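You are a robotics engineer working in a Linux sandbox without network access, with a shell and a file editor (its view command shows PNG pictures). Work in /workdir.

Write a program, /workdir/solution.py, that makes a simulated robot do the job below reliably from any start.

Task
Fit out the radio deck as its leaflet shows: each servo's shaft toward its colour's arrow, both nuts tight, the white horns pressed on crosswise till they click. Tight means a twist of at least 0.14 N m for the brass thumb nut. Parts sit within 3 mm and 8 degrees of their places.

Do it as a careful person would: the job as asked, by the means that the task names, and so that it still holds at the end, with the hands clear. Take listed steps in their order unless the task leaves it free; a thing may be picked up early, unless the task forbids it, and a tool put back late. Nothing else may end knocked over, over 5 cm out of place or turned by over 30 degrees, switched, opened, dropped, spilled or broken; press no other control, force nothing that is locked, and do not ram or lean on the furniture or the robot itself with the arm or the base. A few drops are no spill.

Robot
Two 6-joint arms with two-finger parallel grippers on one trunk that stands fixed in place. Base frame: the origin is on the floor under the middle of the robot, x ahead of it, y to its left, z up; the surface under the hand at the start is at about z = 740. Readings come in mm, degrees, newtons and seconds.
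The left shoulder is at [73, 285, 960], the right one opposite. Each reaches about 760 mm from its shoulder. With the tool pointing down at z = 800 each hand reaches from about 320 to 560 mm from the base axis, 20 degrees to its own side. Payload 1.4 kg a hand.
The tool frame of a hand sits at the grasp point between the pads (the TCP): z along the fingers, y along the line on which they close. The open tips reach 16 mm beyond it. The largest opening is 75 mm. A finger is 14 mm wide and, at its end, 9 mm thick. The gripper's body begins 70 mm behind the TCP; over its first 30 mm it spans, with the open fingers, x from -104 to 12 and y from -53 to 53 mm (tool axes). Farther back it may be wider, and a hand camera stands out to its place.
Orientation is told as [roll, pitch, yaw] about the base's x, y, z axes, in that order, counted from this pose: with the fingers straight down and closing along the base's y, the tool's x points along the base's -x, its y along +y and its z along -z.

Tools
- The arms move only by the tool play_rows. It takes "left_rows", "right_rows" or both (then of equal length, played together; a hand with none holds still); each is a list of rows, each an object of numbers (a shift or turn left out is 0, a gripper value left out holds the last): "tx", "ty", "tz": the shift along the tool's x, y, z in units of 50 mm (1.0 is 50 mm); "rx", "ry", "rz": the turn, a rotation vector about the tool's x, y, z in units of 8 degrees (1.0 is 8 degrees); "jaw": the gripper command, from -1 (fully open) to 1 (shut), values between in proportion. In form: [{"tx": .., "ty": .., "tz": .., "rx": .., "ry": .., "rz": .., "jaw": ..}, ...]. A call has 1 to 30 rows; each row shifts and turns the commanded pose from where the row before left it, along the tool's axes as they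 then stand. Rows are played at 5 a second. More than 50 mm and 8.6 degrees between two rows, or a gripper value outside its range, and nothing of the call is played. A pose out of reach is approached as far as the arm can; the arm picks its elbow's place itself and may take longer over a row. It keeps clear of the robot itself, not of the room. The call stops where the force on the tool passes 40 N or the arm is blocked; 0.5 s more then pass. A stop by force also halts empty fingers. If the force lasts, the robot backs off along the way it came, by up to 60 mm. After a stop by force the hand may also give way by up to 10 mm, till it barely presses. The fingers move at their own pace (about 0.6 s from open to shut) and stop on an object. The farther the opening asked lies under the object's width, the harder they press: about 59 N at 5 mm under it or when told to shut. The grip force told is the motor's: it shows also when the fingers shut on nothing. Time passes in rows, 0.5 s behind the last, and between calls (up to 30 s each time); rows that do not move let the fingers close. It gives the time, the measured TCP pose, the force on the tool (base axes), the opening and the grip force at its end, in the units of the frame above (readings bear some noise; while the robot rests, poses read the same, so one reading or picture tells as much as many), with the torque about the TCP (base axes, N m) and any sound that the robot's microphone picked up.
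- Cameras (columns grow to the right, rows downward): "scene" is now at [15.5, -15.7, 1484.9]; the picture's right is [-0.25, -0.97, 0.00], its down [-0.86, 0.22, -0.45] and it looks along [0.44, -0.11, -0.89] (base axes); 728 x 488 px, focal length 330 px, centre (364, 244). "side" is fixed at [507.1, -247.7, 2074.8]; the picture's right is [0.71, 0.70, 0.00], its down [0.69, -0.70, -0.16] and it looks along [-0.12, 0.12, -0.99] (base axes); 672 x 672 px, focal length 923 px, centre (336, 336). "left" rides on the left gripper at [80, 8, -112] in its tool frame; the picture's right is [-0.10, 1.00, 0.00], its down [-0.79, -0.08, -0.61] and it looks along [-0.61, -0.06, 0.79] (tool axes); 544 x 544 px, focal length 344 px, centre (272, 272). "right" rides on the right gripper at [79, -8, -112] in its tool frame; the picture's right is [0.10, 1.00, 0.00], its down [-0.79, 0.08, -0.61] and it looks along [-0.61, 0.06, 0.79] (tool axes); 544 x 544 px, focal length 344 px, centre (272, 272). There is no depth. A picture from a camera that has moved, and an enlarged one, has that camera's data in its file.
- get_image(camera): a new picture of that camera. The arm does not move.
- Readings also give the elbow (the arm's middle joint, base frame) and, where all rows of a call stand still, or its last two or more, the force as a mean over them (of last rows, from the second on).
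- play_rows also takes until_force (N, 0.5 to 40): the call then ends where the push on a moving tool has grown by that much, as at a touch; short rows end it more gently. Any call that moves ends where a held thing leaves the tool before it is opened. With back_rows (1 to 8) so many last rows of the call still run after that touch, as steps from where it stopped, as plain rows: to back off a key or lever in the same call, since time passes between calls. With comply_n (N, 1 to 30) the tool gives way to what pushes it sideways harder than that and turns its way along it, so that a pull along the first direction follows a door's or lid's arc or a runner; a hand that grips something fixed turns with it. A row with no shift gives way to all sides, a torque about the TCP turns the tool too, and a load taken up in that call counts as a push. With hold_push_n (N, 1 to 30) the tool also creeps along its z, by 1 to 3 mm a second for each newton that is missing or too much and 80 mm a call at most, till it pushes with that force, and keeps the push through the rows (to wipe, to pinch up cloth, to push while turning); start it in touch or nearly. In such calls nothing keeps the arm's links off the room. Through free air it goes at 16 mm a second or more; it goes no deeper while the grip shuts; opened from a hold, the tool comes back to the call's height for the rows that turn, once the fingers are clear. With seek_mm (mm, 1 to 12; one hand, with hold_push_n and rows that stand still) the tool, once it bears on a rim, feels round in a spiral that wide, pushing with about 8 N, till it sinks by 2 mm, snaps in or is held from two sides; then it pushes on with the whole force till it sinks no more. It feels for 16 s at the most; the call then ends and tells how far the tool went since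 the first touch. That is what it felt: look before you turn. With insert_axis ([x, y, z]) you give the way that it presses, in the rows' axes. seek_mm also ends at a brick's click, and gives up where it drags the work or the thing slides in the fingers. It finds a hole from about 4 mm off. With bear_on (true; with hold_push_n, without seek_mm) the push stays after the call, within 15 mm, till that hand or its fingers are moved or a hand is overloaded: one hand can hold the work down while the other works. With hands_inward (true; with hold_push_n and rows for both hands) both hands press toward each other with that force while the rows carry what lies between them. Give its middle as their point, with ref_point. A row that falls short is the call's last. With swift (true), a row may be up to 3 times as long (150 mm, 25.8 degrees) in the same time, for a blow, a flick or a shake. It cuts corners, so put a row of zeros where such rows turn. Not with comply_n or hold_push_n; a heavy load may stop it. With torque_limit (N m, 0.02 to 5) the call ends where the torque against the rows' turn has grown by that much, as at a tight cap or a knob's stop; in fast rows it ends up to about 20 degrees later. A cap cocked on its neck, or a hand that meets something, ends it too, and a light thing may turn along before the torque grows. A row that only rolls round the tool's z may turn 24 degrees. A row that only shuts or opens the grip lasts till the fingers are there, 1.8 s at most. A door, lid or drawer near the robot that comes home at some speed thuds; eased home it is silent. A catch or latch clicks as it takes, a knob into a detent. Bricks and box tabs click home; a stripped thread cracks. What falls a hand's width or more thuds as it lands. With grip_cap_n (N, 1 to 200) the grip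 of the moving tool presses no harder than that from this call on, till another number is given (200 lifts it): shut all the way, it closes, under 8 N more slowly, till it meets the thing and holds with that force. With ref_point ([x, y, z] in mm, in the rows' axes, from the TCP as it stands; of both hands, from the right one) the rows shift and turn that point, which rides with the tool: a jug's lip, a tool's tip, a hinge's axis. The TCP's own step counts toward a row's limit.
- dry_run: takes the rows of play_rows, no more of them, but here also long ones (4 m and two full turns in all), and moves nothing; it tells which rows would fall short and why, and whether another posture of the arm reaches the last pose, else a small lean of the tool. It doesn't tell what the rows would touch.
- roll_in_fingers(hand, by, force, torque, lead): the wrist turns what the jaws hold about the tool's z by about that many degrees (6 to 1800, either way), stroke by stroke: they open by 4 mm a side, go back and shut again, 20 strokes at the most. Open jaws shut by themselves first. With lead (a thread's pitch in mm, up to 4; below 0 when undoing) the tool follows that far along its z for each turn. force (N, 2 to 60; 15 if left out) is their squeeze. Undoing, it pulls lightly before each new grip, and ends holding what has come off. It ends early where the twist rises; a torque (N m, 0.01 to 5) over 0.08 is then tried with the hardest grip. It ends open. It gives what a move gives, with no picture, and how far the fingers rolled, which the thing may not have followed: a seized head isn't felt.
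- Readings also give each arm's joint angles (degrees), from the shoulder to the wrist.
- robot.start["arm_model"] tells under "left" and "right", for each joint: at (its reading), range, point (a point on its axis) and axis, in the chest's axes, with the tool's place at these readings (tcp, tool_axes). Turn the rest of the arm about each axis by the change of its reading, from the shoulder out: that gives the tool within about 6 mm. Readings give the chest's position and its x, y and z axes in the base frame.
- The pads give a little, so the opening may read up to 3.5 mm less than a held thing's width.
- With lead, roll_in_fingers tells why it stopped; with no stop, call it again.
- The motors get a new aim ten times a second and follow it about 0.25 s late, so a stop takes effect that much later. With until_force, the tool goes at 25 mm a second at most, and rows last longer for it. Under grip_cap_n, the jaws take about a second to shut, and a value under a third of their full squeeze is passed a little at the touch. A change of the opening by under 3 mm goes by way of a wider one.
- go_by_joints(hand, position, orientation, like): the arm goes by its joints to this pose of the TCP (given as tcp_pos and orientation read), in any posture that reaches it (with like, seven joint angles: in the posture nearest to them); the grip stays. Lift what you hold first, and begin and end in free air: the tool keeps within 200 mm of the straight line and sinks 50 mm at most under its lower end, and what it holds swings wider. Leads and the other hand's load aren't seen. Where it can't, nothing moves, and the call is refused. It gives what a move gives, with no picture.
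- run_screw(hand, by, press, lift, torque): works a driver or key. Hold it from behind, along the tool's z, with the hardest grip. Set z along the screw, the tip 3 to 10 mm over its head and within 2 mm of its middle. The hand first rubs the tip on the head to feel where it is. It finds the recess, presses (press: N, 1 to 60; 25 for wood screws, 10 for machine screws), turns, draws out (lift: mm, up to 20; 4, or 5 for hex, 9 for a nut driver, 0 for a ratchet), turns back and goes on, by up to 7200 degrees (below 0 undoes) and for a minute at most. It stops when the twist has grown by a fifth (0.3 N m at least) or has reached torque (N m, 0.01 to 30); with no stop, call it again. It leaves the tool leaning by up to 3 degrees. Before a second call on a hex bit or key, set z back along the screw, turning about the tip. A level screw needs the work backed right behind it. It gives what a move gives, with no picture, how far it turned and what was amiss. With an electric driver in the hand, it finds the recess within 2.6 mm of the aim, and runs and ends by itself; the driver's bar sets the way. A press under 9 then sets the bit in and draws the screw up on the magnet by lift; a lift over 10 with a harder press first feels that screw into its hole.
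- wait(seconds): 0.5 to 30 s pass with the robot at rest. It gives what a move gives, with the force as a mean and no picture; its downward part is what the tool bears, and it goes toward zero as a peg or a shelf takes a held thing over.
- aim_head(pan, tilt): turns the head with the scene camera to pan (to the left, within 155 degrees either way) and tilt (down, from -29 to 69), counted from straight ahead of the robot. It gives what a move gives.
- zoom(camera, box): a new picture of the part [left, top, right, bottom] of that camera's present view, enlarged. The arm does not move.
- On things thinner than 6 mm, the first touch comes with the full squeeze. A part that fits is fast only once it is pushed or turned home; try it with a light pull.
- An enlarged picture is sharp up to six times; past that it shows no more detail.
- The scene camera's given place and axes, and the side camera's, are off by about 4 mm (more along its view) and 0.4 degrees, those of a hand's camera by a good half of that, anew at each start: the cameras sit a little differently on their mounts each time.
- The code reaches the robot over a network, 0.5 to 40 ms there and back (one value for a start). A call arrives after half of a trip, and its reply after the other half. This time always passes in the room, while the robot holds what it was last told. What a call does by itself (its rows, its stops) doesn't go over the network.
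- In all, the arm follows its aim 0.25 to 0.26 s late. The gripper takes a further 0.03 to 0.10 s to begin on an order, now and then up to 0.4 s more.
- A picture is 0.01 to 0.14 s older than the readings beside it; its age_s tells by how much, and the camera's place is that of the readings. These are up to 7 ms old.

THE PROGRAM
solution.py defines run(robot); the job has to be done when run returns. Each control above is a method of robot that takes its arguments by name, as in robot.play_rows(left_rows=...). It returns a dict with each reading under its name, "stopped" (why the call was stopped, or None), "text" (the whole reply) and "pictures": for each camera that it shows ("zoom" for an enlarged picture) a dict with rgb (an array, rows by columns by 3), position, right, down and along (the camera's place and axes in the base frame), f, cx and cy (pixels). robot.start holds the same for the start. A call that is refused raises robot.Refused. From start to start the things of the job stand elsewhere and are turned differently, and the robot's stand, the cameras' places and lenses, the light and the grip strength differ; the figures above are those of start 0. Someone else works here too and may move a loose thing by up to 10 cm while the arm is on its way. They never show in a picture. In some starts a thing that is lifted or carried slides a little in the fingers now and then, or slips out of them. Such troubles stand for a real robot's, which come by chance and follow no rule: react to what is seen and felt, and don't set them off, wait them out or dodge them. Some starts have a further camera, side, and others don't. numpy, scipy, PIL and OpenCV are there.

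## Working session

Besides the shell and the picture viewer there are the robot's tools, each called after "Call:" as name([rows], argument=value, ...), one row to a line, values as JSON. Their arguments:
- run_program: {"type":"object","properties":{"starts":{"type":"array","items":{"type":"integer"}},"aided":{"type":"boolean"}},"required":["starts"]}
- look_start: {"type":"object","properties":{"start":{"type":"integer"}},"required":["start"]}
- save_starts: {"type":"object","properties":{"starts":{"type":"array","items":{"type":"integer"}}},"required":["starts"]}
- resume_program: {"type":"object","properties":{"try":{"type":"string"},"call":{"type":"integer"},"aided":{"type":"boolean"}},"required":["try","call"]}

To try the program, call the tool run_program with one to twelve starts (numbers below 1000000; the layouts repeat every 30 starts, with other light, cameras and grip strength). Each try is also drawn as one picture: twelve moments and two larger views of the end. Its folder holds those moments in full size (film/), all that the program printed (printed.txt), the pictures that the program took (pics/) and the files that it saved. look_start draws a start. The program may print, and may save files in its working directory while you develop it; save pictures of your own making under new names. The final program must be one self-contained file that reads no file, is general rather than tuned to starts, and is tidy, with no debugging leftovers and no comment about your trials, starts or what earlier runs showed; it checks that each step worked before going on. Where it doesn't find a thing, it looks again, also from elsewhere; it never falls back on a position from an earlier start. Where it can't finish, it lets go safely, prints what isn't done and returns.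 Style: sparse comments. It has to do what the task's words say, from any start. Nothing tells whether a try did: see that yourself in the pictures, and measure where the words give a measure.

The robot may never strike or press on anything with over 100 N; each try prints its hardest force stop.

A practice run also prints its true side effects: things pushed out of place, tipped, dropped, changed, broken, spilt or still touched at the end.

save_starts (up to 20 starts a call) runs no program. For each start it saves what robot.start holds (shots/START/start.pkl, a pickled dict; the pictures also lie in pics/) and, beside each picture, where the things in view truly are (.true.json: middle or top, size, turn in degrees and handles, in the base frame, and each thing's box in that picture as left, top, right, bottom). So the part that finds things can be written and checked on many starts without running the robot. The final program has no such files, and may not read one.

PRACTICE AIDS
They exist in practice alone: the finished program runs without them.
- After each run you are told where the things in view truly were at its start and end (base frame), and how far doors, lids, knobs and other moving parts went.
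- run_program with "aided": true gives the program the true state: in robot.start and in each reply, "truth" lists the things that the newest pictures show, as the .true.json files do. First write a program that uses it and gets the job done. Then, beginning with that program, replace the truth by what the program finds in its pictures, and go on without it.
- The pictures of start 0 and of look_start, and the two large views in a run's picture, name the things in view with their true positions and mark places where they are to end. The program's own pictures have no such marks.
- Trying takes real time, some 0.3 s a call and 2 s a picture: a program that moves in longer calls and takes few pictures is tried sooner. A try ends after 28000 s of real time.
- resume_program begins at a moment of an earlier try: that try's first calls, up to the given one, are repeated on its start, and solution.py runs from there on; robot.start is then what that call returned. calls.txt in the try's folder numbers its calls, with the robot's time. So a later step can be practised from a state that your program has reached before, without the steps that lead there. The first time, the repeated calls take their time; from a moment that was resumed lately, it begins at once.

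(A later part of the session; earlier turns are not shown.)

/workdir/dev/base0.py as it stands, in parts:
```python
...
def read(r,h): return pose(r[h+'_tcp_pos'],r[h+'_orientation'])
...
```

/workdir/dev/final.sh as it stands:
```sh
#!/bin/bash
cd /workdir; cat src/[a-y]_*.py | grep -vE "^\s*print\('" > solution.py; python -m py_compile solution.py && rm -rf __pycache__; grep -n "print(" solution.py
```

```bash
cd /workdir && sed -n 880,1250p solution.py
```

```text
CRUISE = TABLE + 150
HANDICAP = {"right": 0, "left": 3}
PARKED = {"right": np.array([5.0, -35, 75, 75, 0, 0]), "left": np.array([25.0, -35, 75, 75, 0, 0])}
RELEASES = [(abs(roll) / 6 + abs(lean) / 12, turn(X, roll) @ turn(Y, -lean) @ DOWN)
            for lean in range(-45, 65, 5) for roll in (0, -20, 20, -48, 48) if not roll or abs(lean) in (0, 20)]


def joint_path(hand, A, B):
    a, b = joints(hand, A), joints(hand, B)
    n = int(np.ceil(max(np.abs(b - a).max() / 7, 1)))
    while True:
        path = [forward(hand, q) for q in np.linspace(a, b, n + 1)]
        steps = np.array([offset(inv(P) @ Q) for P, Q in zip(path, path[1:])])
        if norm(steps[:, :3]).max() < 30 and norm(steps[:, 3:]).max() < 7.5:
            return path[1:]
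        n += 1 + n // 5


def paced(path, mm, degrees):
    """The same path, without its first pose, in even steps no longer than these."""
    fine = [path[0]] + [T for A, B in zip(path, path[1:] or path) for T in between(A, B, mm / 4, degrees / 4)]
    steps = np.array([offset(inv(A) @ B) for A, B in zip(fine, fine[1:])])
    gone = np.cumsum(np.maximum(norm(steps[:, :3]) / mm, norm(steps[:, 3:]) / degrees))
    return [fine[k + 1] for k in np.searchsorted(gone, np.arange(1, gone[-1]))] + [path[-1]]


def above(T, z):
    return raised(T, max(0.0, z - T[2, 3]))


def fall(kind, grasp, R):
    """How far a part must be dropped for a hand that is slanted by R to stay off the table."""
    T = kind.laid(R @ grasp.tool[:3, :3].T, np.zeros(3)) @ grasp.tool
    finger = FINGER_WIRE + (0, grasp.width / 2 + 5, 0)
    return max(0, 9 - apply(T, HAND_WIRE)[:, 2].min(), 1 - apply(T, [finger, finger * (1, -1, 1)])[..., 2].min())


def tumbles(kind, grasp):
    """(cost, R): the slants of the hand in which a part so held can be let go, to rest as near upright as may be."""
    for extra, R in RELEASES:
        turned = R @ grasp.tool[:3, :3].T
        if (teeter := kind.teeter(turned)) < 0.55 and (drop := fall(kind, grasp, R)) < 20:
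            yield extra + 35 * teeter ** 2 + drop / 3 + 30 * (1 - kind.upside(turned)[2]), R


def fingertips(P, R):
    """The pose in which the shut fingers, turned by R, touch the point P from above."""
    corners = np.c_[rect(11, 5, -0.6), [16] * 4] @ R.T
    return frame(P - corners[corners[:, 2] < corners[:, 2].min() + 0.5].mean(0), R)


def cheapest(plans):
    return min(plans, key=lambda plan: plan[0])


class Bench:
    """What is known of the workplace, and safe ways through it."""

    def __init__(self, robot):
        self.robot = robot
        self.arms = [Arm(robot, "right"), Arm(robot, "left")]
        self.room = self.deck = self.lost = None
        self.stand = frame()
        self.parts, self.failed, self.deck_lost = [], [], False

    def loose(self):
        return [part for part in self.parts if not part.fitted and all(part is not arm.part for arm in self.arms)]

    def things(self, *without):
        things = [] if self.deck is None else [*((solid, self.room) for solid in FITTINGS),
                                               *((solid, self.deck) for solid in DECK_BULK)]
        carried = [arm.part for arm in self.arms]
        return things + [(solid, part.pose) for part in self.parts if part not in (*without, *carried)
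                         for solid in part.kind.bulk]

    def obstacles(self, *without):
        walls = [] if self.deck is None else [(solid, self.room) for solid in WALLS]
        walls += [(solid, self.stand) for solid in STAND]
        return Obstacles([(SURFACE, flat(z=TABLE))] + walls, self.things(*without))

    @staticmethod
    def gaps(arm, T, opening, obstacles):
        """The room around the fingers and around the rest; the robot shuns its own body by the motors' readings."""
        checks = [(obstacles, T)] + ([(BODY, arm.command(T))] if T[0, 3] < 310 else [])
        fingers = min(things.finger_gap(P, opening) for things, P in checks)
        return fingers, min(things.arm_gap(arm.hand, P) for things, P in checks) if fingers > -3 else fingers

    def strain(self, arm, T, opening, obstacles, slack=0.0):
        """How awkward it is to bring the hand down to T."""
        room = leeway(joints(arm.hand, T)) + slack
        if room < 2 or leeway(joints(arm.hand, above(T, CRUISE))) + slack < 0:
            return np.inf
        fingers, rest = np.add(self.gaps(arm, raised(T, 2), opening, obstacles), (slack / 3, slack))
        if fingers < 1.2 or rest < -1:
            return np.inf
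        return max(0, 10 - room) / 3 + max(0, 3.5 - fingers) * 2 + max(0, 15 - rest) ** 2 / 10

    def route(self, arm, T, opening):
        """Up, across and down. A load stays low, so that it has not far to fall."""
        start, obstacles, hand = arm.pose, self.obstacles(), arm.hand
        level, load = CRUISE, np.zeros((1, 3))
        if arm.part is not None:
            load = apply(arm.held, arm.part.kind.wire)
            hang = max(P[2, 3] - apply(P, load)[:, 2].min() for P in (start, T))
            level = TABLE + hang + 12 + max([10] + [part.kind.height(part.pose) for part in self.loose()])

        def gap(P):
            return min(14, *self.gaps(arm, P, opening, obstacles), obstacles.gap(apply(P, load)).min())

        def clear_height(P):
            best = gap(P), P[2, 3]
            for Q in (raised(P, lift) for lift in range(12, 130, 12)):
                if best[0] < 14 and leeway(joints(hand, Q)) > -3 and (room := gap(Q)) > min(best[0] + 2, 13.9):
                    best = room, Q[2, 3]
            return best[1]

        inward = np.array([380.0, 0.35 * BASE[hand][1], 0.0])
        best = -np.inf, None
        for pulls in (*itertools.product((0, 0.25), repeat=2), *itertools.product((0.1, 0.6), repeat=2)):
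            A, B = above(start, level), above(T, level)
            A2, B2 = (shifted(P, (inward - P[:3, 3]) * (pull, pull, 0)) for P, pull in zip((A, B), pulls))
            if min(leeway(joints(hand, P)) for P in (A2, B2)) < -3:
                continue
            path = [above(P, level) for P in [A] + between(A, A2, 25) + joint_path(hand, A2, B2) + between(B2, B, 25)]
            path = [above(P, z) for P, z in zip(path, maximum_filter1d([clear_height(P) for P in path], 3))]
            path = [forward(hand, np.clip(joints(hand, P), LOWEST, HIGHEST)) for P in path]
            gaps = [gap(P) for P in path]
            worth = min(gaps) - min(12, gaps[0], gaps[-1]) - 1e-3 * len(path)
            if worth > best[0]:
                best = worth, path
            if worth > -1:
                break
        if best[1] is None:
            raise Trouble("no way for the arm")
        path = paced([start, *best[1], T], *((35, 7) if arm.part is None else (16, 5)))
        return path[:-2] + paced([start, *path][-3:], 12, 4)

    def travel(self, arm, T, opening=None):
        for other in self.arms:
            if other is not arm:
                self.park(other)
        arm.parked = False
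        arm.sync()
        arm.follow(self.route(arm, T, max(arm.width, opening or 0)), opening)

    def park(self, arm):
        if not arm.parked:
            arm.follow(self.route(arm, forward(arm.hand, PARKED[arm.hand]), arm.width))
            arm.parked = True

    def riders(self, part):
        """The smaller parts that lie on this one."""
        return [other for other in self.loose() if other.kind.radius < part.kind.radius
                and other.middle[2] > part.middle[2] - 3 and norm(other.middle - part.middle) < part.kind.radius + 25
                and min(solid.gap(apply(inv(part.pose), np.r_[other.middle[:2], part.middle[2]])) for solid in part.kind.bulk) < 5]

    def doubt(self, T):
        """Poses of the hand that have failed are shunned."""
        return sum(5 / (1 + norm(offset(inv(T) @ other)) / 15) for other in self.failed)

    def ways_to_take(self, arm, part, grasps, limit):
        obstacles = self.obstacles(part, *self.riders(part))
        for grasp in grasps:
            if grasp.cost + HANDICAP[arm.hand] > limit():
                return
            T = part.pose @ grasp.entry
            cost, opening = min((self.strain(arm, T, grasp.span + play, obstacles) + extra, grasp.span + play)
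                                for play, extra in ((14, 0), (7, 1)))
            if cost < np.inf:
                view = np.linspace(part.middle, (T @ arm.mount)[:3, 3] + 20 * Z, 20)[2:]
                cost += self.doubt(T) + 10 * (obstacles.gap(view).min() < 0)
                yield cost + grasp.cost + HANDICAP[arm.hand], grasp, opening

    def plan_direct(self, part, goals):
        """The cheapest (cost, arm, grasp, opening, goal) that takes the part straight to a goal."""
        best, obstacles, known = [np.inf], self.obstacles(part), {}
        grasps = [grasp for grasp in part.kind.grasps if grasp.plain and part.upright]
        for arm in self.arms:
            for cost, grasp, opening in self.ways_to_take(arm, part, grasps, lambda: best[0]):
                for goal in goals:
                    T = goal @ grasp.tool
                    key = arm.hand, *T[:3].round(1).ravel(), grasp.width
                    if key not in known:
                        twist = abs(joints(arm.hand, T)[5]) / 120
                        known[key] = self.strain(arm, T, grasp.width + 5, obstacles) + twist
                    best = cheapest([best, [cost + known[key] + part.kind.clumsiness(grasp), arm, grasp, opening, goal]])
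        return best

    def plan_take(self, part):
        best, grasps = [np.inf], part.grasps
        for arm in self.arms:
            for cost, grasp, opening in self.ways_to_take(arm, part, grasps, lambda: best[0]):
                if cost < best[0]:
                    best = [cost, arm, grasp, opening]
        return best

    def free_spots(self, part):
        """Places on the table with room around them, the roomy and handy ones first."""
        (x0, y0), (x1, y1) = WORK_AREA + np.outer((1, -1), (1, 1)) * (part.kind.radius + 20)
        grid = apply(self.room, [(x, y, 0) for x in np.arange(x0, x1, 15) for y in np.arange(y0, y1, 15)])
        points = self.obstacles(part).points
        room = np.array([norm(points[:, :2] - p[:2]).min() for p in grid]) - part.kind.radius
        on_deck = DECK_BULK[0].gap(apply(inv(self.deck), grid + (0, 0, 3))) < 0
        worth = np.minimum(room, 45) - norm(grid[:, :2] - (420, -150)) / 15
        return [grid[i] for i in np.argsort(-worth) if room[i] > 10 and not on_deck[i]]

    def ways_on(self, part, R, goals):
        """The best few (cost, arm, grasp) for a part that rests turned by R: straight to a goal, or else to turn it over."""
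        kind, obstacles = part.kind, self.obstacles(part)
        if R[2, 2] > 0.99:
            ways = [(min(self.strain(arm, goal @ grasp.tool, grasp.width + 5, obstacles) for goal in goals[::1 + len(goals) // 9])
                     + kind.clumsiness(grasp), arm, grasp)
                    for arm in self.arms for grasp in kind.grasps if grasp.plain and grasp.lean % 10 == 0]
        else:
            ways = [(cheapest([(99,), *tumbles(kind, grasp)])[0], arm, grasp)
                    for grasp in kind.lying_grasps(frame(R=R)) for arm in self.arms]
        ways = [(min(99, cost + grasp.cost + HANDICAP[arm.hand]), arm, grasp) for cost, arm, grasp in ways]
        return sorted(ways, key=lambda way: way[0])[:8] or [(99, None, None)]

    def plan_rest(self, arm, part, grasp, R, spots, onward):
        """The cheapest (cost, pose) to put a part down, turned by R and about the upright, where it is easily taken again."""
        kind, obstacles, best = part.kind, self.obstacles(part), (np.inf, None)
        rise, settled = fall(kind, grasp, R @ grasp.tool[:3, :3]) * Z * (R[2, 2] < 1), kind.settled(R)
        for (rank, spot), yaw in itertools.product(enumerate(spots[:12] + spots[12:400:8]), range(0, 360, 30)):
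            if rank / 5 + onward[0][0] > best[0]:
                break
            P = kind.laid(turn(Z, yaw) @ R, spot + rise)
            cost = rank / 5 + self.strain(arm, P @ grasp.tool, grasp.width + 10, obstacles)
            if cost + onward[0][0] < best[0]:
                Q = kind.laid(turn(Z, yaw) @ settled, spot)
                cost += min([110] + [extra + self.strain(other, Q @ again.tool, again.width + 14, obstacles)
                                    + max(0, 25 - leeway(joints(other.hand, Q @ again.tool))) / 20
                                    + self.doubt(Q @ again.tool)
                                    for extra, other, again in onward if again])
                best = cheapest([best, (cost, P)])
        return best

    def plan_relay(self, part, goals):
        """The cheapest (cost, way to take, pose) to bring a part to where it is handy, and a lying one nearer to upright."""
        if part.upright:
            cost, *way = self.plan_take(part)
            options = [(cost, way, np.eye(3))] if way else []
        else:
            grasps = part.grasps
            options = [(cost + extra, (arm, grasp, opening), R @ grasp.tool[:3, :3].T) for arm in self.arms
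                       for cost, grasp, opening in self.ways_to_take(arm, part, grasps, lambda: np.inf)
                       for extra, R in tumbles(part.kind, grasp)]
        spots, best, onward, weighed = self.free_spots(part), (np.inf, None, None), {}, set()
        for cost, way, R in sorted(options, key=lambda option: option[0])[:100]:
            up, slant = tuple(part.kind.upside(R).round(2)), (way[0].hand, *(R @ way[1].tool[:3, :3])[2].round(2))
            if up not in onward:
                onward[up] = self.ways_on(part, part.kind.settled(R), goals)
            if (up, slant) not in weighed and cost + onward[up][0][0] + 2 < best[0]:
                weighed.add((up, slant))
                more, pose = self.plan_rest(way[0], part, way[1], R, spots, onward[up])
                best = cheapest([best, (cost + more, way, pose)])
        return best


# ---------------------------------------------------------------- finding things

def sight(view, shape, guess, sigma, reach, screens=(), axes=np.eye(3), spin=None):
    """Finds a shape within reach (mm) of a pose in the room, and with spin (degrees) also turned that far."""
    T0 = inv(view.pose) @ guess
    if spin is None:
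        fits = [fit_edges(view, shape, T0, sigma, reach, screens, axes=axes)]
    else:
        fits = [fit_edges(view, shape, T, sigma, max(1.5, reach / 8), screens, axes=axes)
                for T in search(view, shape, T0, reach, spin, axes)]
    T, found, H = max(fits, key=lambda fit: fit[1])
    return view.pose @ T, found, H


def sight_resting(view, kind, guess, reach, spin, screens, rise=3.0, sway=0.7):
    """Finds a part that rests on something, and so mostly slides about and turns."""
    sway = max(sway, 2.5 * (tilt_of(guess) > 7))
    T, found, _ = sight(view, kind.shape, guess, (3, 3, rise, sway, sway, 5), reach, screens, guess[:3, :3].T, spin)
    return kind.levelled(T), found


def moved(shape, T):
    return [Solid(apply(T, solid.points), solid.colour, solid.mark) for solid in shape]


def covered(view, screens, margin):
    """The pixels behind these shapes, or within margin (px) of them."""
    mask = np.zeros(view.rgb.shape[:2], np.uint8)
    for shape, T in screens:
        for solid in shape:
            P = apply(T, solid.points)
            if P[:, 2].max() > 20:
                P = apply(T, wire(solid, 20))
                cv2.fillConvexPoly(mask, cv2.convexHull(view.pixels(P[P[:, 2] > 15]).astype(np.int32)), 1)
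    return cv2.dilate(mask, np.ones((2 * margin + 1,) * 2)) > 0


def colour_masks(view, table=None):
    """How much each pixel has of which colour, judged against the grey table; table: where that is."""
    L = np.log(view.smooth ** 2 / 255 + 8)
    light = L.mean(-1)
    if table is None:
        table = np.ptp(L, axis=-1) <= np.median(np.ptp(L, axis=-1))
    grey = np.median(L[table], axis=0)
    r, g, b = np.moveaxis(L - grey, -1, 0)
    warm, sunny = r - g, g - b
    pale = np.hypot(warm, sunny) < 0.25
    plain = np.where(table & pale & (light > grey.mean() - 0.5), light, grey.mean())
    above_usual = light - cv2.medianBlur((plain * 40).astype(np.uint8), 51) / 40
    white, lighter = (pale * np.clip(cv2.morphologyEx(image, cv2.MORPH_TOPHAT, np.ones((27, 27))) / 0.2 - 0.2, 0, 1.5)
                      for image in (np.maximum(light, light - above_usual), light))
    return {"red": (warm > 0.5) & (np.abs(sunny) < 0.5 * warm), "green": (warm < -0.35) & (sunny > 0),
            "blue": (sunny < -0.35) & (warm < 0.1), "yellow": (sunny > 0.55) & (np.abs(warm) < 0.5 * sunny),
            "brown": (sunny > 0.2) & (warm > 0.5 * sunny), "black": pale & (above_usual < -0.55),
            "dim": pale & (above_usual < -0.2), "white": white, "label": 0.5 * white + 0.15 * lighter}


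def blobs(mask, size, least, most):
    """The middles of patches about size pixels across, the fullest first."""
    share = cv2.GaussianBlur(mask.astype(np.float32), (0, 0), size / 3)
    peaks = (share >= cv2.dilate(share, np.ones((int(size * 0.7) | 1,) * 2))) & (share > least)
    v, u = np.nonzero(peaks)
    return np.c_[u, v][np.argsort(-share[v, u])[:most]]


def facing(P, yaw, lean, distance):
    """A pose of the hand whose camera sees P, that far ahead of the fingers."""
    R = turn((0, 0, 1), yaw) @ turn((0, 1, 0), -lean) @ DOWN
    return frame(P - R @ (50 - 0.27 * distance, 0, distance), R)


def around(T, points, margin):
    return np.vstack([apply(T, points) + (x, y, 0) for x in (-margin, margin) for y in (-margin, margin)])


def in_sight(view, points, screens=()):
    """The share of these points that the picture shows."""
    P = apply(inv(view.pose), points)
    seen = view.inside(view.pixels(P), 3) & (P[:, 2] > 0)
    for shape, T in (*view.screens, *screens):
        seen &= ~hidden(P, shape, T, 1.0)
    return seen.mean()


def scale_at(view, z):
    """Pixels per mm at that height, in the upper half of the picture."""
    return view.f / (view.pose[2, 3] - z) * 0.9


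PATCH = flat(BED_X, -BED_Y, DECK_TOP)
DECK_FACE = moved([DECK[2], DECK[1], *DECK[3:10]], inv(PATCH))


def find_deck(view):
    """Starts from the blue patch, and allows for an arm that is still some degrees off."""
    mask = colour_masks(view)["blue"] & ~covered(view, view.screens, 2)
    for uv in blobs(mask, 22 * scale_at(view, TABLE + DECK_TOP), 0.4, 4):
        for T in search(view, DECK_FACE, inv(view.pose) @ frame(view.ground(uv, TABLE + DECK_TOP)), 10, 180, keep=2):
            D, found, H = sight(view, DECK, view.pose @ T @ inv(PATCH), (10, 10, 12, 3, 3, 5), 12)
            if found > 0.8 and in_sight(view, apply(D, wire(DECK[1]))) > 0.5 and tilt_of(D) < 12:
                return D, H
    return None, None


FIRST_LOOKOUTS = [flat(x, y, z) @ frame(R=turn((0, 1, 0), -lean) @ DOWN) for x, y, z, lean in (
    (330, -180, 1000, 0), (400, -200, 1000, 15), (260, -100, 1000, 0), (300, -270, 1000, 0), (380, -50, 1020, 20))]
SIDES = ((0, 5), (55, 0), (20, 30), (-55, 0), (-20, -12))


class Eyes(Bench):
    def screens(self, view, *without):
```

```bash
cd /workdir && sed -n 1250,1640p solution.py
```

```text
    def screens(self, view, *without):
        """What may hide other things in this picture."""
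        camera = inv(view.pose)
        return [(part.kind.shape, camera @ part.pose) for part in self.parts
                if part not in without and norm(part.pose[:3, 3] - view.pose[:3, 3]) < 330]

    def bare_deck(self):
        """The deck without the marks that its parts cover."""
        bodies = [(part.kind.bulk[0], inv(part.pose) @ self.deck) for part in self.parts if part.fitted]
        return [solid for solid in DECK if not (solid.mark and any(body.gap(apply(T, solid.middle)) < 2 for body, T in bodies))]

    def see_deck_with_parts(self, view, reach, spin):
        fitted = [part for part in self.parts if part.fitted]
        shape = self.bare_deck() + [solid for part in fitted for solid in moved(part.kind.shape, inv(self.deck) @ part.pose)]
        return sight(view, shape, self.deck, (9, 9, 6, 2, 2, 3), reach, self.screens(view, *fitted), spin=spin)

    def see_deck(self, arm, view, reach=6.0):
        sigma = np.array([1, 1, 0.7, 0.25, 0.25, 0.3]) * reach
        fit = sight(view, self.bare_deck(), self.deck, sigma, reach, self.screens(view))
        if fit[1] < 0.7:
            fit = max(fit, self.see_deck_with_parts(view, 3 * reach, reach), key=lambda fit: fit[1])
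        D, found, H = fit
        self.deck_lost = found < 0.6
        if self.deck_lost:
            raise Trouble("the deck is not where it was")
        arm.sightings.append((arm.q, inv(view.pose) @ D, H, None))
        if reach < 5 and found > 0.7 and abs(yaw_of(inv(self.deck) @ D)) > 1.8:
            self.move_deck(D)
        return D

    def move_deck(self, D):
        D = flat(*D[:2, 3], TABLE, yaw_of(D))
        for part in self.parts:
            part.pose = D @ inv(self.deck) @ part.pose if part.fitted else part.pose
        self.deck, self.deck_lost = D, False

    def relocate_deck(self):
        for side, (reach, spin) in zip(SIDES, [(12, 4)] + [(110, 45)] * 4):
            if self.deck_lost and self.go_and_face(self.arms[0], apply(self.deck, (0, 0, DECK_TOP)), *side, (220, 300)):
                D, found, _ = self.see_deck_with_parts(self.arms[0].look(), reach, spin)
                if found > 0.7:
                    self.move_deck(D)

    def see_part(self, arm, part, guess, reach, company=()):
        """Gives the part's pose as seen, and moves it there along with its company."""
        kind = part.kind
        view = arm.look(np.vstack([around(one.pose, one.kind.corners, reach) for one in (part, *company)]))
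        pose, found = sight_resting(view, kind, guess, reach, min(reach, kind.period / 2), self.screens(view, part))
        if found < 0.7:
            self.forget(part)
            raise Trouble(f"the {kind.name} is not where it was")
        shift = pose[:3, 3] - part.pose[:3, 3]
        part.pose = raised(pose, kind.foot(part.pose) - kind.foot(pose))
        for other in company:
            T, screens = shifted(other.pose, shift * (0.5, 0.5, 1)), self.screens(view, other)
            if in_sight(view, apply(T, other.kind.wire), screens) > 0.75:
                T, found = sight_resting(view, other.kind, T, reach, 10, screens)
                if found < 0.45:
                    self.forget(other)
                    raise Trouble(f"the {other.kind.name} is not where it was")
                if found > 0.75:
                    other.pose = raised(T, other.kind.foot(other.pose) - other.kind.foot(T))
        return pose

    def see_held(self, arm, view=None, guesses=()):
        """Between the pads a part mostly slides and swings in their plane."""
        arm.check_hold()
        part, axes = arm.part, arm.held[:3, :3].T[:, [2, 0, 1]]
        loose, tight = (2, 2, 0.6, 2, 1, 2), (0.7, 0.7, 0.1, 0.3, 0.1, 1.0)
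        found = 0
        if view is not None:
            pose, found, _ = sight(view, part.kind.shape, arm.pose @ arm.held, tight, 3, axes=axes)
        if found < 0.75:
            view = arm.look(around(arm.pose @ arm.held, part.kind.corners, 8))
            for spin, held in itertools.product((None, 25), (arm.held, *guesses)):
                if found < 0.85:
                    T, share, _ = sight(view, part.kind.shape, arm.pose @ held, loose, 12 if spin else 3, axes=axes, spin=spin)
                    if share > found + 0.03:
                        pose, found = T, share
        if found < 0.55:
            raise Trouble(f"the {part.kind.name} is not in the fingers as it was")
        arm.held, part.pose = inv(arm.pose) @ pose, pose

    def go_and_face(self, arm, P, twist=0, lean=5, distances=(150, 220, 300)):
        """Brings the hand's camera to where it sees P, as near to the given side as there is room."""
        obstacles = self.obstacles()
        bearing = np.degrees(np.arctan2(*(P - BASE[arm.hand])[1::-1]))
        for distance, more, share in itertools.product(distances, (0, 15, 30, -15), (1, 0.4)):
            T = facing(P, bearing + twist * share, lean + more, distance)
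            if T[2, 3] > CRUISE - 20 and self.strain(arm, T, 75, obstacles) < 1:
                self.travel(arm, T, 75)
                return True
        return False

    def spot_deck(self, arm):
        view = arm.look()
        D, H = find_deck(view)
        if D is not None:
            arm.sightings.append((arm.q, inv(view.pose) @ D, H, None))
            self.deck = D if self.deck is None else self.deck
            self.recalibrate(arm, arm is self.arms[0])
        return D is not None

    def locate_deck(self):
        arm = self.arms[0]
        for T in [None] + FIRST_LOOKOUTS:
            if T is not None:
                self.travel(arm, T, 75)
            if self.spot_deck(arm):
                self.room = flat(*self.deck[:2, 3] + (195, 95), TABLE)
                return
        raise Trouble("the deck was not found")

    def recalibrate(self, arm, deck_too):
        """Sightings fix how things lie to each other; where the stand lies among them follows from the readings."""
        self.deck = calibrate(arm, self.deck, deck_too)
        if deck_too:
            T = frame(apply(self.deck, DECK_TOP * Z), DOWN)
            self.stand = flat(*(T - arm.command(T))[:2, 3])

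    def learn(self, arm):
        """Looks at the deck from several sides, to learn how far the arm lies from its readings."""
        if arm.mounted and len(arm.sightings) >= 3:
            return
        for side in SIDES:
            if self.go_and_face(arm, apply(self.deck, (0, 0, DECK_TOP)), *side):
                arm.mounted = arm.mounted or arm.find_mount()
                try:
                    self.see_deck(arm, arm.look(), 16 if len(arm.sightings) < 2 else 8)
                    self.recalibrate(arm, arm is self.arms[0] and not self.parts)
                except Trouble:
                    self.spot_deck(arm)
        if len(arm.sightings) < 2:
            raise Trouble(f"the {arm.hand} hand's camera does not find the deck")

    def locate_holder(self):
        """The horn holder tells where the walls and the other fittings are."""
        arm = self.arms[0]
        for side, y in zip(SIDES * 2, itertools.cycle((0, -70, 70))):
            if not self.go_and_face(arm, self.deck[:3, 3] + (200, y, 0), *side, (220, 300)):
                continue
            view = arm.look()
            mask = colour_masks(view)["brown"] & ~covered(view, view.screens, 3)
            mask &= covered(view, [([block(130, 400, 0, 12)], inv(view.pose) @ flat(*self.deck[:3, 3] + (220, -10, 0)))], 0)
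            for uv in blobs(mask, 130 * scale_at(view, TABLE), 0.08, 2):
                guess = flat(*view.ground(uv, TABLE + 12)[:2], TABLE)
                T, found, H = sight(view, HOLDER, guess, (5, 5, 2, 0.5, 0.5, 1.5), 60, spin=0)
                if found > 0.7 and in_sight(view, apply(T, wire(HOLDER[1]))) > 0.95:
                    seen = inv(view.pose) @ T
                    arm.sightings.append((arm.q, seen, H, flat(*T[:2, 3], TABLE)))
                    self.recalibrate(arm, True)
                    self.room = flat(*(arm.pose @ arm.mount @ seen)[:2, 3], TABLE)
                    return
        raise Trouble("the horn holder was not found")

    def forget(self, part):
        self.parts.remove(part)
        self.lost = part

    def missing(self):
        return [kind for kind in KINDS if sum(part.kind is kind for part in self.parts) < kind.count]

    def footings(self, P, margin):
        """The heights at which a thing near P may lie."""
        heights = {TABLE}
        for solid, T in self.things():
            if solid.gap(np.r_[apply(inv(T), P)[:2], solid.middle[2]]) < margin and np.ptp(solid.points[:, :2], axis=0).min() > 14:
                heights.add(apply(T, solid.points)[:, 2].max())
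        return sorted(heights)

    def identify(self, arm, kind, whole, uv, thorough):
        """Looks closely whether there is such a part at this place in the picture, and on which side it lies."""
        P, reach = whole.ground(uv, TABLE + 12), kind.patch[2]
        view = arm.look(around(frame(P), [(0, 0, 0)], kind.radius + reach), 90)
        screens, obstacles, heights = self.screens(view), self.obstacles(), self.footings(P, 30 if thorough else 15)
        if kind.count > 1 and STRAP in self.missing():
            heights.append(TABLE + STRAP.height(frame()))

        def judge(guess, z, reach, spin, **freedom):
            T, found = sight_resting(view, kind, guess, reach, spin, screens, **freedom)
            middle, eye = apply(T, kind.shape[0].middle), apply(inv(T), view.pose[:3, 3])
            found -= abs(kind.foot(T) - z) / 100 + 0.1 * (z != self.footings(middle, 0)[-1]) + 0.08 * (eye[2] < 60)
            found -= 0.05 * (tilt_of(T) > 12)
            if self.lost and self.lost.kind is kind:  # on its side it may look alike both ways round
                found += 0.1 * T[:2, 2] @ self.lost.pose[:2, 2]
            T = raised(T, z - kind.foot(T))
            found -= max(0, -obstacles.gap(apply(raised(T, 1), kind.wire)).min()) / 25
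            return found * (in_sight(view, apply(T, kind.corners), screens) > 0.7), T, z

        def trials(R, spin):
            return [judge(kind.laid(R, np.r_[whole.ground(uv, z + 0.7 * kind.height(frame(R=R)))[:2], z]), z, reach, spin, rise=1.5)
                    for z in heights]

        best = lambda: max(tried, key=lambda trial: trial[0])
        tried = trials(np.eye(3), kind.period / 2)
        doubtful = kind.radius < 20 or best()[0] < 0.8
        for R, yaw in itertools.product(kind.rests[1:], range(0, 360, 90)):
            if doubtful and (0 if thorough else 0.55) < best()[0] < 0.9:
                tried += trials(turn(Z, yaw) @ R, 45)
        if thorough and 0.45 < best()[0] < 0.85:
            tried.append(judge(*best()[1:], 8, None, rise=8, sway=20))
        worth, T, _ = best()
        if kind is RECEIVER and tilt_of(T) > 12:  # a grey outline alone also fits the edges of other things
            inside = covered(whole, [(kind.bulk, inv(whole.pose) @ T)], 0) & ~covered(whole, whole.screens, 2)
            worth *= colour_masks(whole)["dim"][inside].sum() > 0.3 * inside.sum()
        if worth > 0.72:
            self.parts.append(Part(kind, T))
        return worth > 0.72

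    def scan(self, arm, thorough):
        """Adds the missing parts that the hand's camera shows."""
        view = arm.look()
        camera, pixels = inv(view.pose), np.indices(view.size).T
        ground = view.ground(pixels, TABLE + 8)[..., :2] - self.room[:2, 3]
        free = ((ground > WORK_AREA[0]) & (ground < WORK_AREA[1])).all(-1) & ~covered(view, view.screens, 4)
        table = free & ~covered(view, [(DECK, camera @ self.deck)], 3)
        if table.mean() < 0.01:
            return
        masks, misses = colour_masks(view, table), {kind: [] for kind in self.missing()}
        untried = {kind: (free if thorough else table).copy() for kind in misses}
        for kind in [*misses] * 2:  # a miss no longer counts once it has turned out to be another part
            colour, size = kind.patch[0], kind.patch[1] * scale_at(view, TABLE)
            mask = masks[colour]
            if kind is RECEIVER:  # its label may lie in the shade, or out of sight
                others = covered(view, [([solid], camera @ T) for solid, T in self.things()], 8)
                mask = masks["label"] + thorough * masks["dim"] * ~others
            while kind in self.missing():
                known = [(part.kind.bulk, camera @ part.pose) for part in self.parts
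                         if any(solid.colour == colour for solid in part.kind.shape)]
                known.append(([solid for solid in DECK if solid.colour == colour], camera @ self.deck))
                unknown = ~covered(view, known, 4)
                spots = blobs(mask * (untried[kind] & unknown), size, 0.1, 1)
                if not len(spots) or sum(unknown[v, u] for u, v in misses[kind]) >= 2 + 2 * thorough:
                    break
                shown = in_sight(view, around(frame(view.ground(spots[0], TABLE + 15)), [(0, 0, 0)], kind.patch[1] / 3))
                if shown > 0.7 and not self.identify(arm, kind, view, spots[0], thorough):
                    misses[kind].append(spots[0])
                untried[kind] &= norm(pixels - spots[0]) > 0.7 * size

    def survey(self):
        """Looks over the table, from more and more sides, till no part is missing."""
        arm = self.arms[0]
        spots = [self.room[:3, 3] + (x, y, 0) for x, y in ((-260, -220), (-90, -220), (-90, 20), (-90, 170), (-260, 100))]
        if self.lost:
            last = np.r_[self.lost.middle[:2], TABLE]
            spots = [last] + sorted(spots, key=lambda P: norm(P - last))
        for side in SIDES[:4]:
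            for P in spots:
                if self.missing() and self.go_and_face(arm, P, *side, (190, 260, 330)):
                    self.scan(arm, side != SIDES[0] or self.lost is not None)


# ---------------------------------------------------------------- taking and bringing

class Hands(Eyes):
    def approach(self, arm, part, T, opening):
        """Brings the hand to just over its pose T at a part, and gives that pose put right by two looks."""
        planned, middle, rise = part.pose, part.kind.shape[0].middle, part.kind.height(part.pose) + 8
        bearable = max(12, self.strain(arm, T, opening, self.obstacles(part, *self.riders(part))))

        def at(pose):
            return flat(*apply(pose, middle), yaw_of(pose @ inv(planned))) @ shifted(T, -apply(planned, middle))

        self.travel(arm, raised(T, rise + 12), opening)
        near = [other for other in self.loose() if other is not part and norm(other.middle - part.middle) < other.kind.radius + 55]
        first = self.see_part(arm, part, planned, 20, near)
        if self.strain(arm, at(part.pose), opening, self.obstacles(part), slack=4) > bearable:
            raise Trouble(f"there is less room at the {part.kind.name} than it seemed")
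        arm.nudge(raised(at(first), rise), 6)
        seen = self.see_part(arm, part, first, 7)
        if norm(seen[:2, 3] - first[:2, 3]) > 4:
            raise Trouble(f"the {part.kind.name} has moved")
        arm.nudge(raised(at(seen), 6), 6)
        return at(seen)

    def take(self, part, arm, grasp, opening):
        self.learn(arm)
        self.failed.append(part.pose @ grasp.entry)
        T = self.approach(arm, part, part.pose @ grasp.entry, opening)
        if arm.lower(raised(T, -4 * grasp.grazing)) > 5 + 4 * grasp.grazing:
            raise Trouble(f"the fingers do not get down beside the {part.kind.name}")
        if part.kind.radius < 20 and not (grasp.plain and part.upright):
            arm.shut_gently()
        else:
            arm.grip(0, grip_cap_n=20 if grasp.grazing else 200)
        if not grasp.width - 4 < arm.width < grasp.span + 2:
            raise Trouble(f"the fingers did not close on the {part.kind.name}")
        arm.part, arm.held, arm.grasp = part, inv(grasp.tool), grasp
        arm.follow(between(arm.pose, raised(T, 20), 7))
        self.see_held(arm, guesses=[] if grasp.plain else [inv(grasp.entry)])
        self.failed.pop()

    @staticmethod
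    def let_go(arm, play=6):
        arm.relax()
        arm.grip(arm.width + 1.5 + play)
        arm.part, T = None, arm.pose
        backward = abs(T[2, 1]) > 0.25 or tilt_of(T @ arm.held) > 12
        arm.follow(between(T, shifted(T, -25 * (T[:3, 2] if backward else -Z)), 9))

    def set_down(self, arm, pose, blind=False):
        part, obstacles = arm.part, self.obstacles(arm.part)

        def tool():
            T = pose @ inv(arm.held)
            return T if self.strain(arm, T, arm.width + 8, obstacles, slack=2) < 12 else pose @ arm.grasp.tool

        self.travel(arm, raised(tool(), 16))
        if not blind:
            self.see_held(arm)
        T = tool()
        arm.nudge(raised(T, 7), 5)
        arm.lower(raised(T, -10 if part.kind.foot(pose) < TABLE + 4 else -1.5), 8.5)
        now = arm.pose @ arm.held
        part.pose = part.kind.laid(part.kind.settled(now[:3, :3]), np.r_[apply(now, part.kind.shape[0].middle)[:2], TABLE])
        if tilt_of(now) > 12:
            self.forget(part)
        self.let_go(arm, 10)

    def align(self, arm, goal):
        """Brings the held part to a goal given in the deck's frame; gives the deck's pose as seen from there."""
        for attempt in range(4):
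            arm.part.pose = arm.pose @ arm.held
            view = arm.look(around(self.deck @ goal, [(0, 0, -5), (0, 0, 25)], 45))
            self.see_held(arm, view)
            D = self.see_deck(arm, view, 4.0)
            miss = offset(inv(D @ goal) @ arm.part.pose)
            if norm(miss[:2]) < 1.6 and norm(miss[3:]) < 1.5 or attempt == 3:
                return D
            T = D @ goal @ inv(arm.held)
            arm.nudge(T)
            arm.settle(T, 0.8, 2)

    @staticmethod
    def enter(arm, T, rim, deep):
        """Lowers the tool toward T till it is that deep under the rim; gives False if it lands on the rim."""
        for _ in range(30):
            height, aside = arm.pose[2, 3] - T[2, 3], norm(arm.pose[:2, 3] - T[:2, 3])
            arm.check_hold()
            if height < rim - deep or arm.clicked:
                return True
            if arm.lead > (9 if height < rim + 2.5 else 12):
                break
            wait = aside > 0.8 and rim + 0.8 < height < rim + 3.5
            arm.creep(T, 0.0 if wait else (1.2 if height < rim + 5 else 2.0) + max(0, 1.5 - arm.lead), 13)
        return False

    def insert(self, arm, goal, rim, deep):
        """Sets the held part into its place, trying a little to each side; gives the place as seen."""
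        self.travel(arm, raised(self.deck @ goal @ inv(arm.held), rim + 8))
        arm.clicked = False
        for attempt in range(12):
            if attempt % 2 == 0:
                seat = self.align(arm, raised(goal, rim + 4)) @ goal
            radius = 0.7 * np.sqrt(max(0, attempt - 1))
            T = shifted(seat @ inv(arm.held), (radius * np.cos(2.4 * attempt), radius * np.sin(2.4 * attempt), 0))
            if self.enter(arm, T, rim, deep):
                return seat
            arm.move(raised(T, rim + 7), mm=4)
        raise Trouble(f"the {arm.part.kind.name} does not go in")

    @staticmethod
    def press(arm, seat, most, till=lambda height: height < 0.7):
        """Pushes the held part on down the way it has entered, with a lead of so many mm at most; gives its height."""
        height = lambda: (arm.pose @ arm.held)[2, 3] - seat[2, 3]
        if not till(height()):
            arm.play(between(arm.aim, raised(arm.read, -height() - 1), 3))
        while arm.lead < most and arm.push < 20 and height() > -3 and not till(height()) and arm.play([raised(arm.aim, -2.5)]):
            if norm((arm.pose @ arm.held - seat)[:2, 3]) > 3.8:
                raise Trouble(f"the {arm.part.kind.name} has slid off its place")
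        return height()

    def snap(self, arm, seat):
        """Presses a horn till it clicks: as it is held, and if it binds in that hold, with the shut fingertips."""
        if self.press(arm, seat, 20, lambda height: arm.clicked) < 3.5 and not arm.clicked:
            arm.part.pose = seat
            self.let_go(arm)
            if not arm.clicked:
                T = fingertips(apply(seat, 9.5 * Z), arm.pose[:3, :3])
                arm.grip(0)
                arm.nudge(raised(T, 6), 6)
                arm.lower(raised(T, -10), 25)
        if not arm.clicked:
            raise Trouble("the horn does not click")

    def see_fitted(self, arm, place, height=0.0):
        """Gives how the part lies from its place, by what one picture shows of both."""
        part, goal = place.part, place.pose
        view = arm.look(around(self.deck @ goal, place.kind.corners, 35))
        seat = self.see_deck(arm, view, 4.0) @ goal
        guess = raised(seat, height)
```

```bash
cd /workdir && sed -n 1640,1945p solution.py
```

```text
        guess = raised(seat, height)
        sigma = (0.4, 0.4, 3, 1, 1, 1) if place.kind is NUT else (1.5, 1.5, 1.5, 1.5, 1.5, 3)
        pose, found, _ = sight(view, place.kind.shape, guess, sigma, 3.5,
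                               self.screens(view, part) + [(DECK[1:2], inv(view.pose) @ seat @ inv(goal))])
        return (offset(inv(seat) @ pose) if found > (0.45 if place.kind is NUT else 0.6) else None), seat


# ---------------------------------------------------------------- the job

NUT_OPENING, PITCH = 34.0, 0.8
PATIENCE = 3600  # s; after that a step gets three tries only
TIGHT = 0.32  # N m as read: the leaflet's 0.14, and the wrist's friction with some to spare


def briskly(T):
    """Degrees a row at which the arm still follows a turn about the upright through its fingertips."""
    return np.clip(380 / (norm((T[:3, :3] @ TOOL)[:2]) + 1), 3, 7.6)


def nearest(path, T):
    return int(np.argmin([norm(offset(inv(P) @ T)[3:]) for P in path]))


def sits(kind, miss):
    """Whether a part that was seen so far from its place is in it; a nut may still be high on its stud."""
    return miss is not None and norm(miss[:2]) < 2.4 and (
        kind is NUT or abs(miss[2]) < 2.3 + (kind is HORN) and norm(miss[3:]) < 6.5)


class Job(Hands):
    def __init__(self, robot):
        super().__init__(robot)
        self.places, self.troubled = places(), False

    def goals(self, kind):
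        """The poses that the next part of this kind may end in."""
        place = next(place for place in self.places if place.kind is kind and place.part is None)
        return [self.deck @ place.pose @ flat(yaw=yaw) for yaw in range(0, 360, kind.period)]

    def relay(self, part, way, pose):
        self.take(part, *way)
        self.set_down(way[0], pose)

    def make_room(self, part):
        """Moves a neighbour away if it lies on the part or makes it much harder to take."""
        cost, riders = self.plan_take(part)[0], self.riders(part)
        for other in riders or sorted(self.loose(), key=lambda other: norm(other.middle - part.middle))[1:4]:
            self.parts.remove(other)
            in_the_way = riders or norm(other.middle - part.middle) < 130 and self.plan_take(part)[0] < cost - 8
            self.parts.append(other)
            if in_the_way:
                more, way, pose = self.plan_relay(other, self.goals(other.kind))
                if more < np.inf:
                    self.relay(other, way, pose)
                    if riders:
                        self.forget(part)
                    return True
        return False

    def clear_deck(self, kind):
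        """Takes a part of another kind that has come to lie on the deck back to the table."""
        for other in self.loose():
            if other.kind is not kind and other.kind.foot(other.pose) > TABLE + DECK_TOP - 5:
                cost, way, pose = self.plan_relay(other, self.goals(other.kind))
                if cost == np.inf:
                    self.forget(other)
                    raise Impasse(f"the {other.kind.name} lies on the deck, out of reach")
                self.relay(other, way, pose)
                return True
        return False

    def fetch(self, kind):
        """Gets such a part into a hand, held so that it can go to its place; gives the arm and the goal."""
        goals = self.goals(kind)
        for relays in range(8):
            self.survey()
            loose = [part for part in self.loose() if part.kind is kind]
            loose = [part for part in loose if norm(part.middle - goals[0][:3, 3]) < 20] or loose
            if not loose:
                raise Impasse(f"no {kind.name} was found")
            cost, *way, part = cheapest([*self.plan_direct(part, goals), part] for part in loose)
            if self.riders(part) and self.make_room(part):
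                continue
            if cost > 5:
                more, first, pose, other = cheapest([*self.plan_relay(part, goals), part] for part in loose)
                if min(cost, more) > 40 and self.clear_deck(kind):
                    continue
                if min(cost, more) > 12 and any(map(self.make_room, loose if more == np.inf else [other])):
                    continue
                if more + 2 + 2 * relays < cost:
                    self.relay(other, first, pose)
                    continue
            if cost == np.inf:
                self.forget(part)
                raise Impasse(f"the {kind.name} cannot be reached")
            self.take(part, *way[:3])
            return way[0], inv(self.deck) @ way[3]
        raise Trouble(f"the {kind.name} could not be brought to hand")

    def put(self, place):
        """Brings a part to its place and leaves it there; gives the arm that did it."""
        kind = place.kind
        if kind in self.missing() and self.go_and_face(self.arms[0], (self.deck @ place.pose)[:3, 3]):
            miss = self.see_fitted(self.arms[0], place, place.height * (kind is NUT))[0]
            self.unfit(place, miss)
            if kind is not HORN and sits(kind, miss):
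                return self.count_in(place, self.parts[-1], place.pose)
        arm, goal = self.fetch(kind)
        part, seat = arm.part, self.insert(arm, goal, place.rim, place.deep)
        if kind is NUT:
            self.start_nut(arm, seat)
        elif kind is HORN:
            self.snap(arm, seat)
        elif self.press(arm, seat, 12) > 3:
            raise Trouble(f"the {place.name} sticks")
        self.count_in(place, part, goal)
        self.let_go(arm, 13 if kind is NUT else 6)
        return arm

    def count_in(self, place, part, goal):
        place.part, part.fitted, part.pose = part, True, self.deck @ goal

    def fit(self, place):
        """Puts a part in, and looks, from up to three sides, whether it sits."""
        arm, seen = self.put(place) if place.part is None else None, None
        for side in (None, *SIDES[:2]):
            if side is not None:
                arm = self.arms[0] if self.go_and_face(self.arms[0], place.part.middle, *side) else None
            miss = arm and self.see_fitted(arm, place)[0]
            seen, place.done = seen if miss is None else miss, sits(place.kind, miss)
            if place.done:
                return
        if place.kind is HORN:
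            return print(f"The {place.name} has clicked, but was not seen to sit well.")
        self.unfit(place, seen)
        raise Trouble(f"the {place.name} does not sit in its place")

    def unfit(self, place, miss):
        """Counts the place as empty; a part that was seen there counts as lying loose."""
        if place.part is not None:
            self.forget(place.part)
        if miss is not None:
            self.parts.append(Part(place.kind, place.kind.levelled(self.deck @ place.pose @ step(miss))))
        place.part = None

    def start_nut(self, arm, seat):
        """Presses the nut on its stud and turns it as far as the hold allows."""
        obstacles = self.obstacles(arm.part)
        path = [raised(seat, 0.5) @ flat(yaw=-yaw) @ inv(arm.held) for yaw in np.arange(0, 230, 7.5)]
        path = path[:2] + list(itertools.takewhile(lambda T: self.strain(arm, T, NUT_OPENING, obstacles) < 3, path[2:]))
        arm.play(between(arm.aim, arm.command(path[0]), 2))
        arm.play([arm.command(T) for T in paced(path, 20, 0.7 * briskly(path[0]))], torque_limit=0.3)

    def plan_strokes(self, nut):
        """The arm and the hand's poses about the nut that give the longest stroke."""
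        obstacles, centre, best = self.obstacles(nut), flat(*nut.pose[:3, 3]), (0, None, None)
        for arm, lean in itertools.product(self.arms, (0, 10, 20, -10, 30, -20, 40, -30)):
            handicap = 1 + abs(lean) / 30 + (arm.hand == "left") / 2
            if 32 / handicap <= best[0]:
                continue
            ring = [flat(yaw=-yaw) @ Grasp(frame(), 21.4, 3, 7, lean=lean).tool for yaw in np.arange(0, 360, 7.5)]
            strains = [self.strain(arm, centre @ T, NUT_OPENING, obstacles) + self.doubt(centre @ T) / 2 for T in ring]
            for bearable, extra in ((1.5, 0), (6, 1)):
                for _, run in itertools.groupby(zip(strains * 2, ring * 2), key=lambda pair: pair[0] < bearable):
                    stroke = [T for strain, T in run if strain < bearable]
                    if len(stroke) > 2 and len(stroke) / (handicap + extra) > best[0]:
                        best = len(stroke) / (handicap + extra), arm, stroke
        if best[1] is None:
            raise Trouble("no hand can turn the nut")
        return best[1:]

    def trim(self, arm, nut, stroke):
        """Shortens a stroke at both ends till the robot, which shuns its own body, allows it."""
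        middle = nut @ stroke[len(stroke) // 2]
        self.travel(arm, raised(middle, 20), NUT_OPENING)
        for end in (0, -1):
            while not arm.allows([raised(nut @ stroke[end], height) for height in (20, -5)]):
                del stroke[end]
                if len(stroke) < 3:
                    self.failed.append(middle)
                    raise Trouble("the robot's body is in the way of the stroke")

    def screw(self, place, tight):
        """Runs a nut down stroke by stroke: till it is tight, or else till it nearly touches the strap."""
        if place.part is None:
            self.put(place)
        arm, stroke = self.plan_strokes(place.part)
        self.learn(arm)
        nut, resists, place.done = flat(*place.part.pose[:3, 3]), place.done, False
        if nut[0, 3] < 310:
            self.trim(arm, nut, stroke)
        self.failed.append(nut @ stroke[0])
        self.travel(arm, raised(nut @ stroke[0], place.height + 20), NUT_OPENING)
        for count in range(10 + 550 // len(stroke)):
            miss, seat = self.see_fitted(arm, place, place.height)
            if sits(NUT, miss):
                place.height = miss[2]
            if not tight and place.height < 0.7:
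                break
            path = [flat(*apply(seat, place.height * Z)) @ T for T in stroke]
            careful = resists or place.height < 0.7
            self.pinch_nut(arm, place, path[0], careful)
            place.done = resists and self.wrench(arm, path) and place.height < 2.5
            if not place.done:
                turns = paced(path[nearest(path, arm.pose):], 20, 2 if careful else briskly(path[0]))
                resists = not arm.play([arm.command(T) for T in turns], torque_limit=0.25 if careful else 0.15)
            arm.play([arm.read])
            arm.grip(NUT_OPENING)
            if place.done:
                break
            back = path[nearest(path, arm.pose)::-1]
            place.height -= PITCH * len(back) / 48
            arm.follow([raised(T, 3) for T in back[:1]] + paced([raised(T, 6) for T in back], 20, 1.3 * briskly(path[0])))
        else:
            raise Trouble(f"the {place.name} does not come tight")
        arm.follow(between(arm.pose, raised(arm.pose, 30), 12))

    def pinch_nut(self, arm, place, T, hard):
        arm.nudge(raised(T, 1), 5)
        arm.settle(T, 1.0, 3)
        arm.grip(0, grip_cap_n=200 if hard else 40)
        if abs(arm.width - 20.5) > 2.5:
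            if place.height > 2.5 or arm.width < 10:
                self.unfit(place, None)
            raise Trouble(f"the fingers did not close on the {place.name}")

    @staticmethod
    def wrench(arm, path):
        """Twists the nut a little at a time, and reads at rest whether it holds against that."""
        for T in paced(path[:5], 20, 2):
            before = arm.twist
            arm.play([arm.command(T)])
            if (before + arm.twist) / 2 > TIGHT:
                return True
        return False

    def plan_return(self, arm):
        """Where to put down what is held: upright if that can be, else slanted as it is, else with the hand plumb."""
        part, tool = arm.part, arm.grasp.tool[:3, :3]
        for R in (np.eye(3), arm.pose[:3, :3] @ tool.T, DOWN @ tool.T):
            onward = self.ways_on(part, part.kind.settled(R), self.goals(part.kind))
            pose = self.plan_rest(arm, part, arm.grasp, R, self.free_spots(part), onward)[1]
            if pose is not None:
                return pose
        raise Trouble(f"there is no room to put the {part.kind.name} down")

    def recover(self):
        """Brings the hands up, and whatever they hold back to the table."""
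        for arm in self.arms:
            part = arm.part
            if part is not None and arm.width > 4:
                arm.move(raised(arm.pose, 30), mm=10)
                self.set_down(arm, self.plan_return(arm), blind=True)
            elif not arm.parked:
                if part is not None:
                    part.pose, arm.part = arm.pose @ arm.held, None
                    self.forget(part)
                arm.grip(min(75, arm.width + 8))
                arm.move(above(arm.pose, CRUISE), mm=15)
        self.troubled = False
        if self.parts:
            self.relocate_deck()

    def persist(self, action, *arguments):
        """Tries a step again and again, clearing up after each failure."""
        self.failed, tries = [], 0
        while True:
            try:
                if self.troubled:
                    self.recover()
                return action(*arguments)
            except (Trouble, ValueError, self.robot.Refused) as trouble:
                print(f"Setback: {trouble}.")
                self.troubled = True
                tries += 6 if isinstance(trouble, Impasse) else 1
                if tries >= (18 if max(arm.time for arm in self.arms) < PATIENCE else 3):
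                    raise Trouble(trouble) from trouble

    def work(self):
        self.persist(self.locate_deck)
        self.persist(self.learn, self.arms[0])
        self.persist(self.locate_holder)
        self.persist(self.survey)
        for place in self.places[:6]:
            self.persist(self.fit, place)
        first, second = self.places[6:8]
        # One nut alone would lever the strap up, so the first waits just above it.
        for place, tight in ((first, False), (second, True), (first, True), (second, True)):
            self.persist(self.screw, place, tight)
        for place in self.places[8:]:
            self.persist(self.fit, place)

    def withdraw(self):
        for arm in self.arms:
            self.persist(self.park, arm)


def run(robot):
    job = Job(robot)
    for stage in (job.work, job.withdraw):
        try:
            stage()
        except Trouble as trouble:
            print("Stopped:", trouble)
    undone = [place.name for place in job.places if not place.done]
    print("Not done: " + ", ".join(undone) if undone else "The radio deck is fitted out.")
```

```bash
cd /workdir && python - <<'E'
import ast,re,collections
src=open('solution.py').read()
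t=ast.parse(src)
defs=set()
for n in ast.walk(t):
    if isinstance(n,(ast.FunctionDef,ast.ClassDef)): defs.add(n.name)
    if isinstance(n,ast.Name) and isinstance(n.ctx,ast.Store): defs.add(n.id)
    if isinstance(n,ast.Attribute) and isinstance(n.ctx,ast.Store): defs.add(n.attr)
    if isinstance(n,ast.arg): defs.add(n.arg)
    if isinstance(n,ast.alias): defs.add(n.asname or n.name)
used=collections.Counter()
for n in ast.walk(t):
    if isinstance(n,ast.Name) and isinstance(n.ctx,ast.Load): used[n.id]+=1
    if isinstance(n,ast.Attribute) and isinstance(n.ctx,ast.Load): used[n.attr]+=1
print('unused:',sorted(d for d in defs if not used[d]))
# per-function unused locals
for f in ast.walk(t):
    if isinstance(f,ast.FunctionDef):
        st={n.id for n in ast.walk(f) if isinstance(n,ast.Name) and isinstance(n.ctx,ast.Store)}|{a.arg for a in f.args.args}
        ld={n.id for n in ast.walk(f) if isinstance(n,ast.Name) and isinstance(n.ctx,ast.Load)}
        u=st-ld-{'_','self'}
        if u: print(f.name,u)
print([w for w in ('open(','traceback','truth','pickle','imwrite','time.') if w in src])
print(max(map(len,src.split('\n'))))
E
cp solution.py old/final_040.py
```

```text
unused: ['_']
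screw {'count'}
[]
132
```

```bash
cd /workdir && grep -n "count" src/k_job.py; sed -i 's/for count in range(10 + 550/for _ in range(10 + 550/' src/k_job.py; grep -n "{count\|, count" src/k_job.py; dev/final.sh; cp solution.py old/final_040.py
```

```text
105:                return self.count_in(place, self.parts[-1], place.pose)
114:        self.count_in(place, part, goal)
118:    def count_in(self, place, part, goal):
137:        """Counts the place as empty; a part that was seen there counts as lying loose."""
194:        for count in range(10 + 550 // len(stroke)):
1773:            return print(f"The {place.name} has clicked, but was not seen to sit well.")
1912:                print(f"Setback: {trouble}.")
1943:            print("Stopped:", trouble)
1945:    print("Not done: " + ", ".join(undone) if undone else "The radio deck is fitted out.")
```

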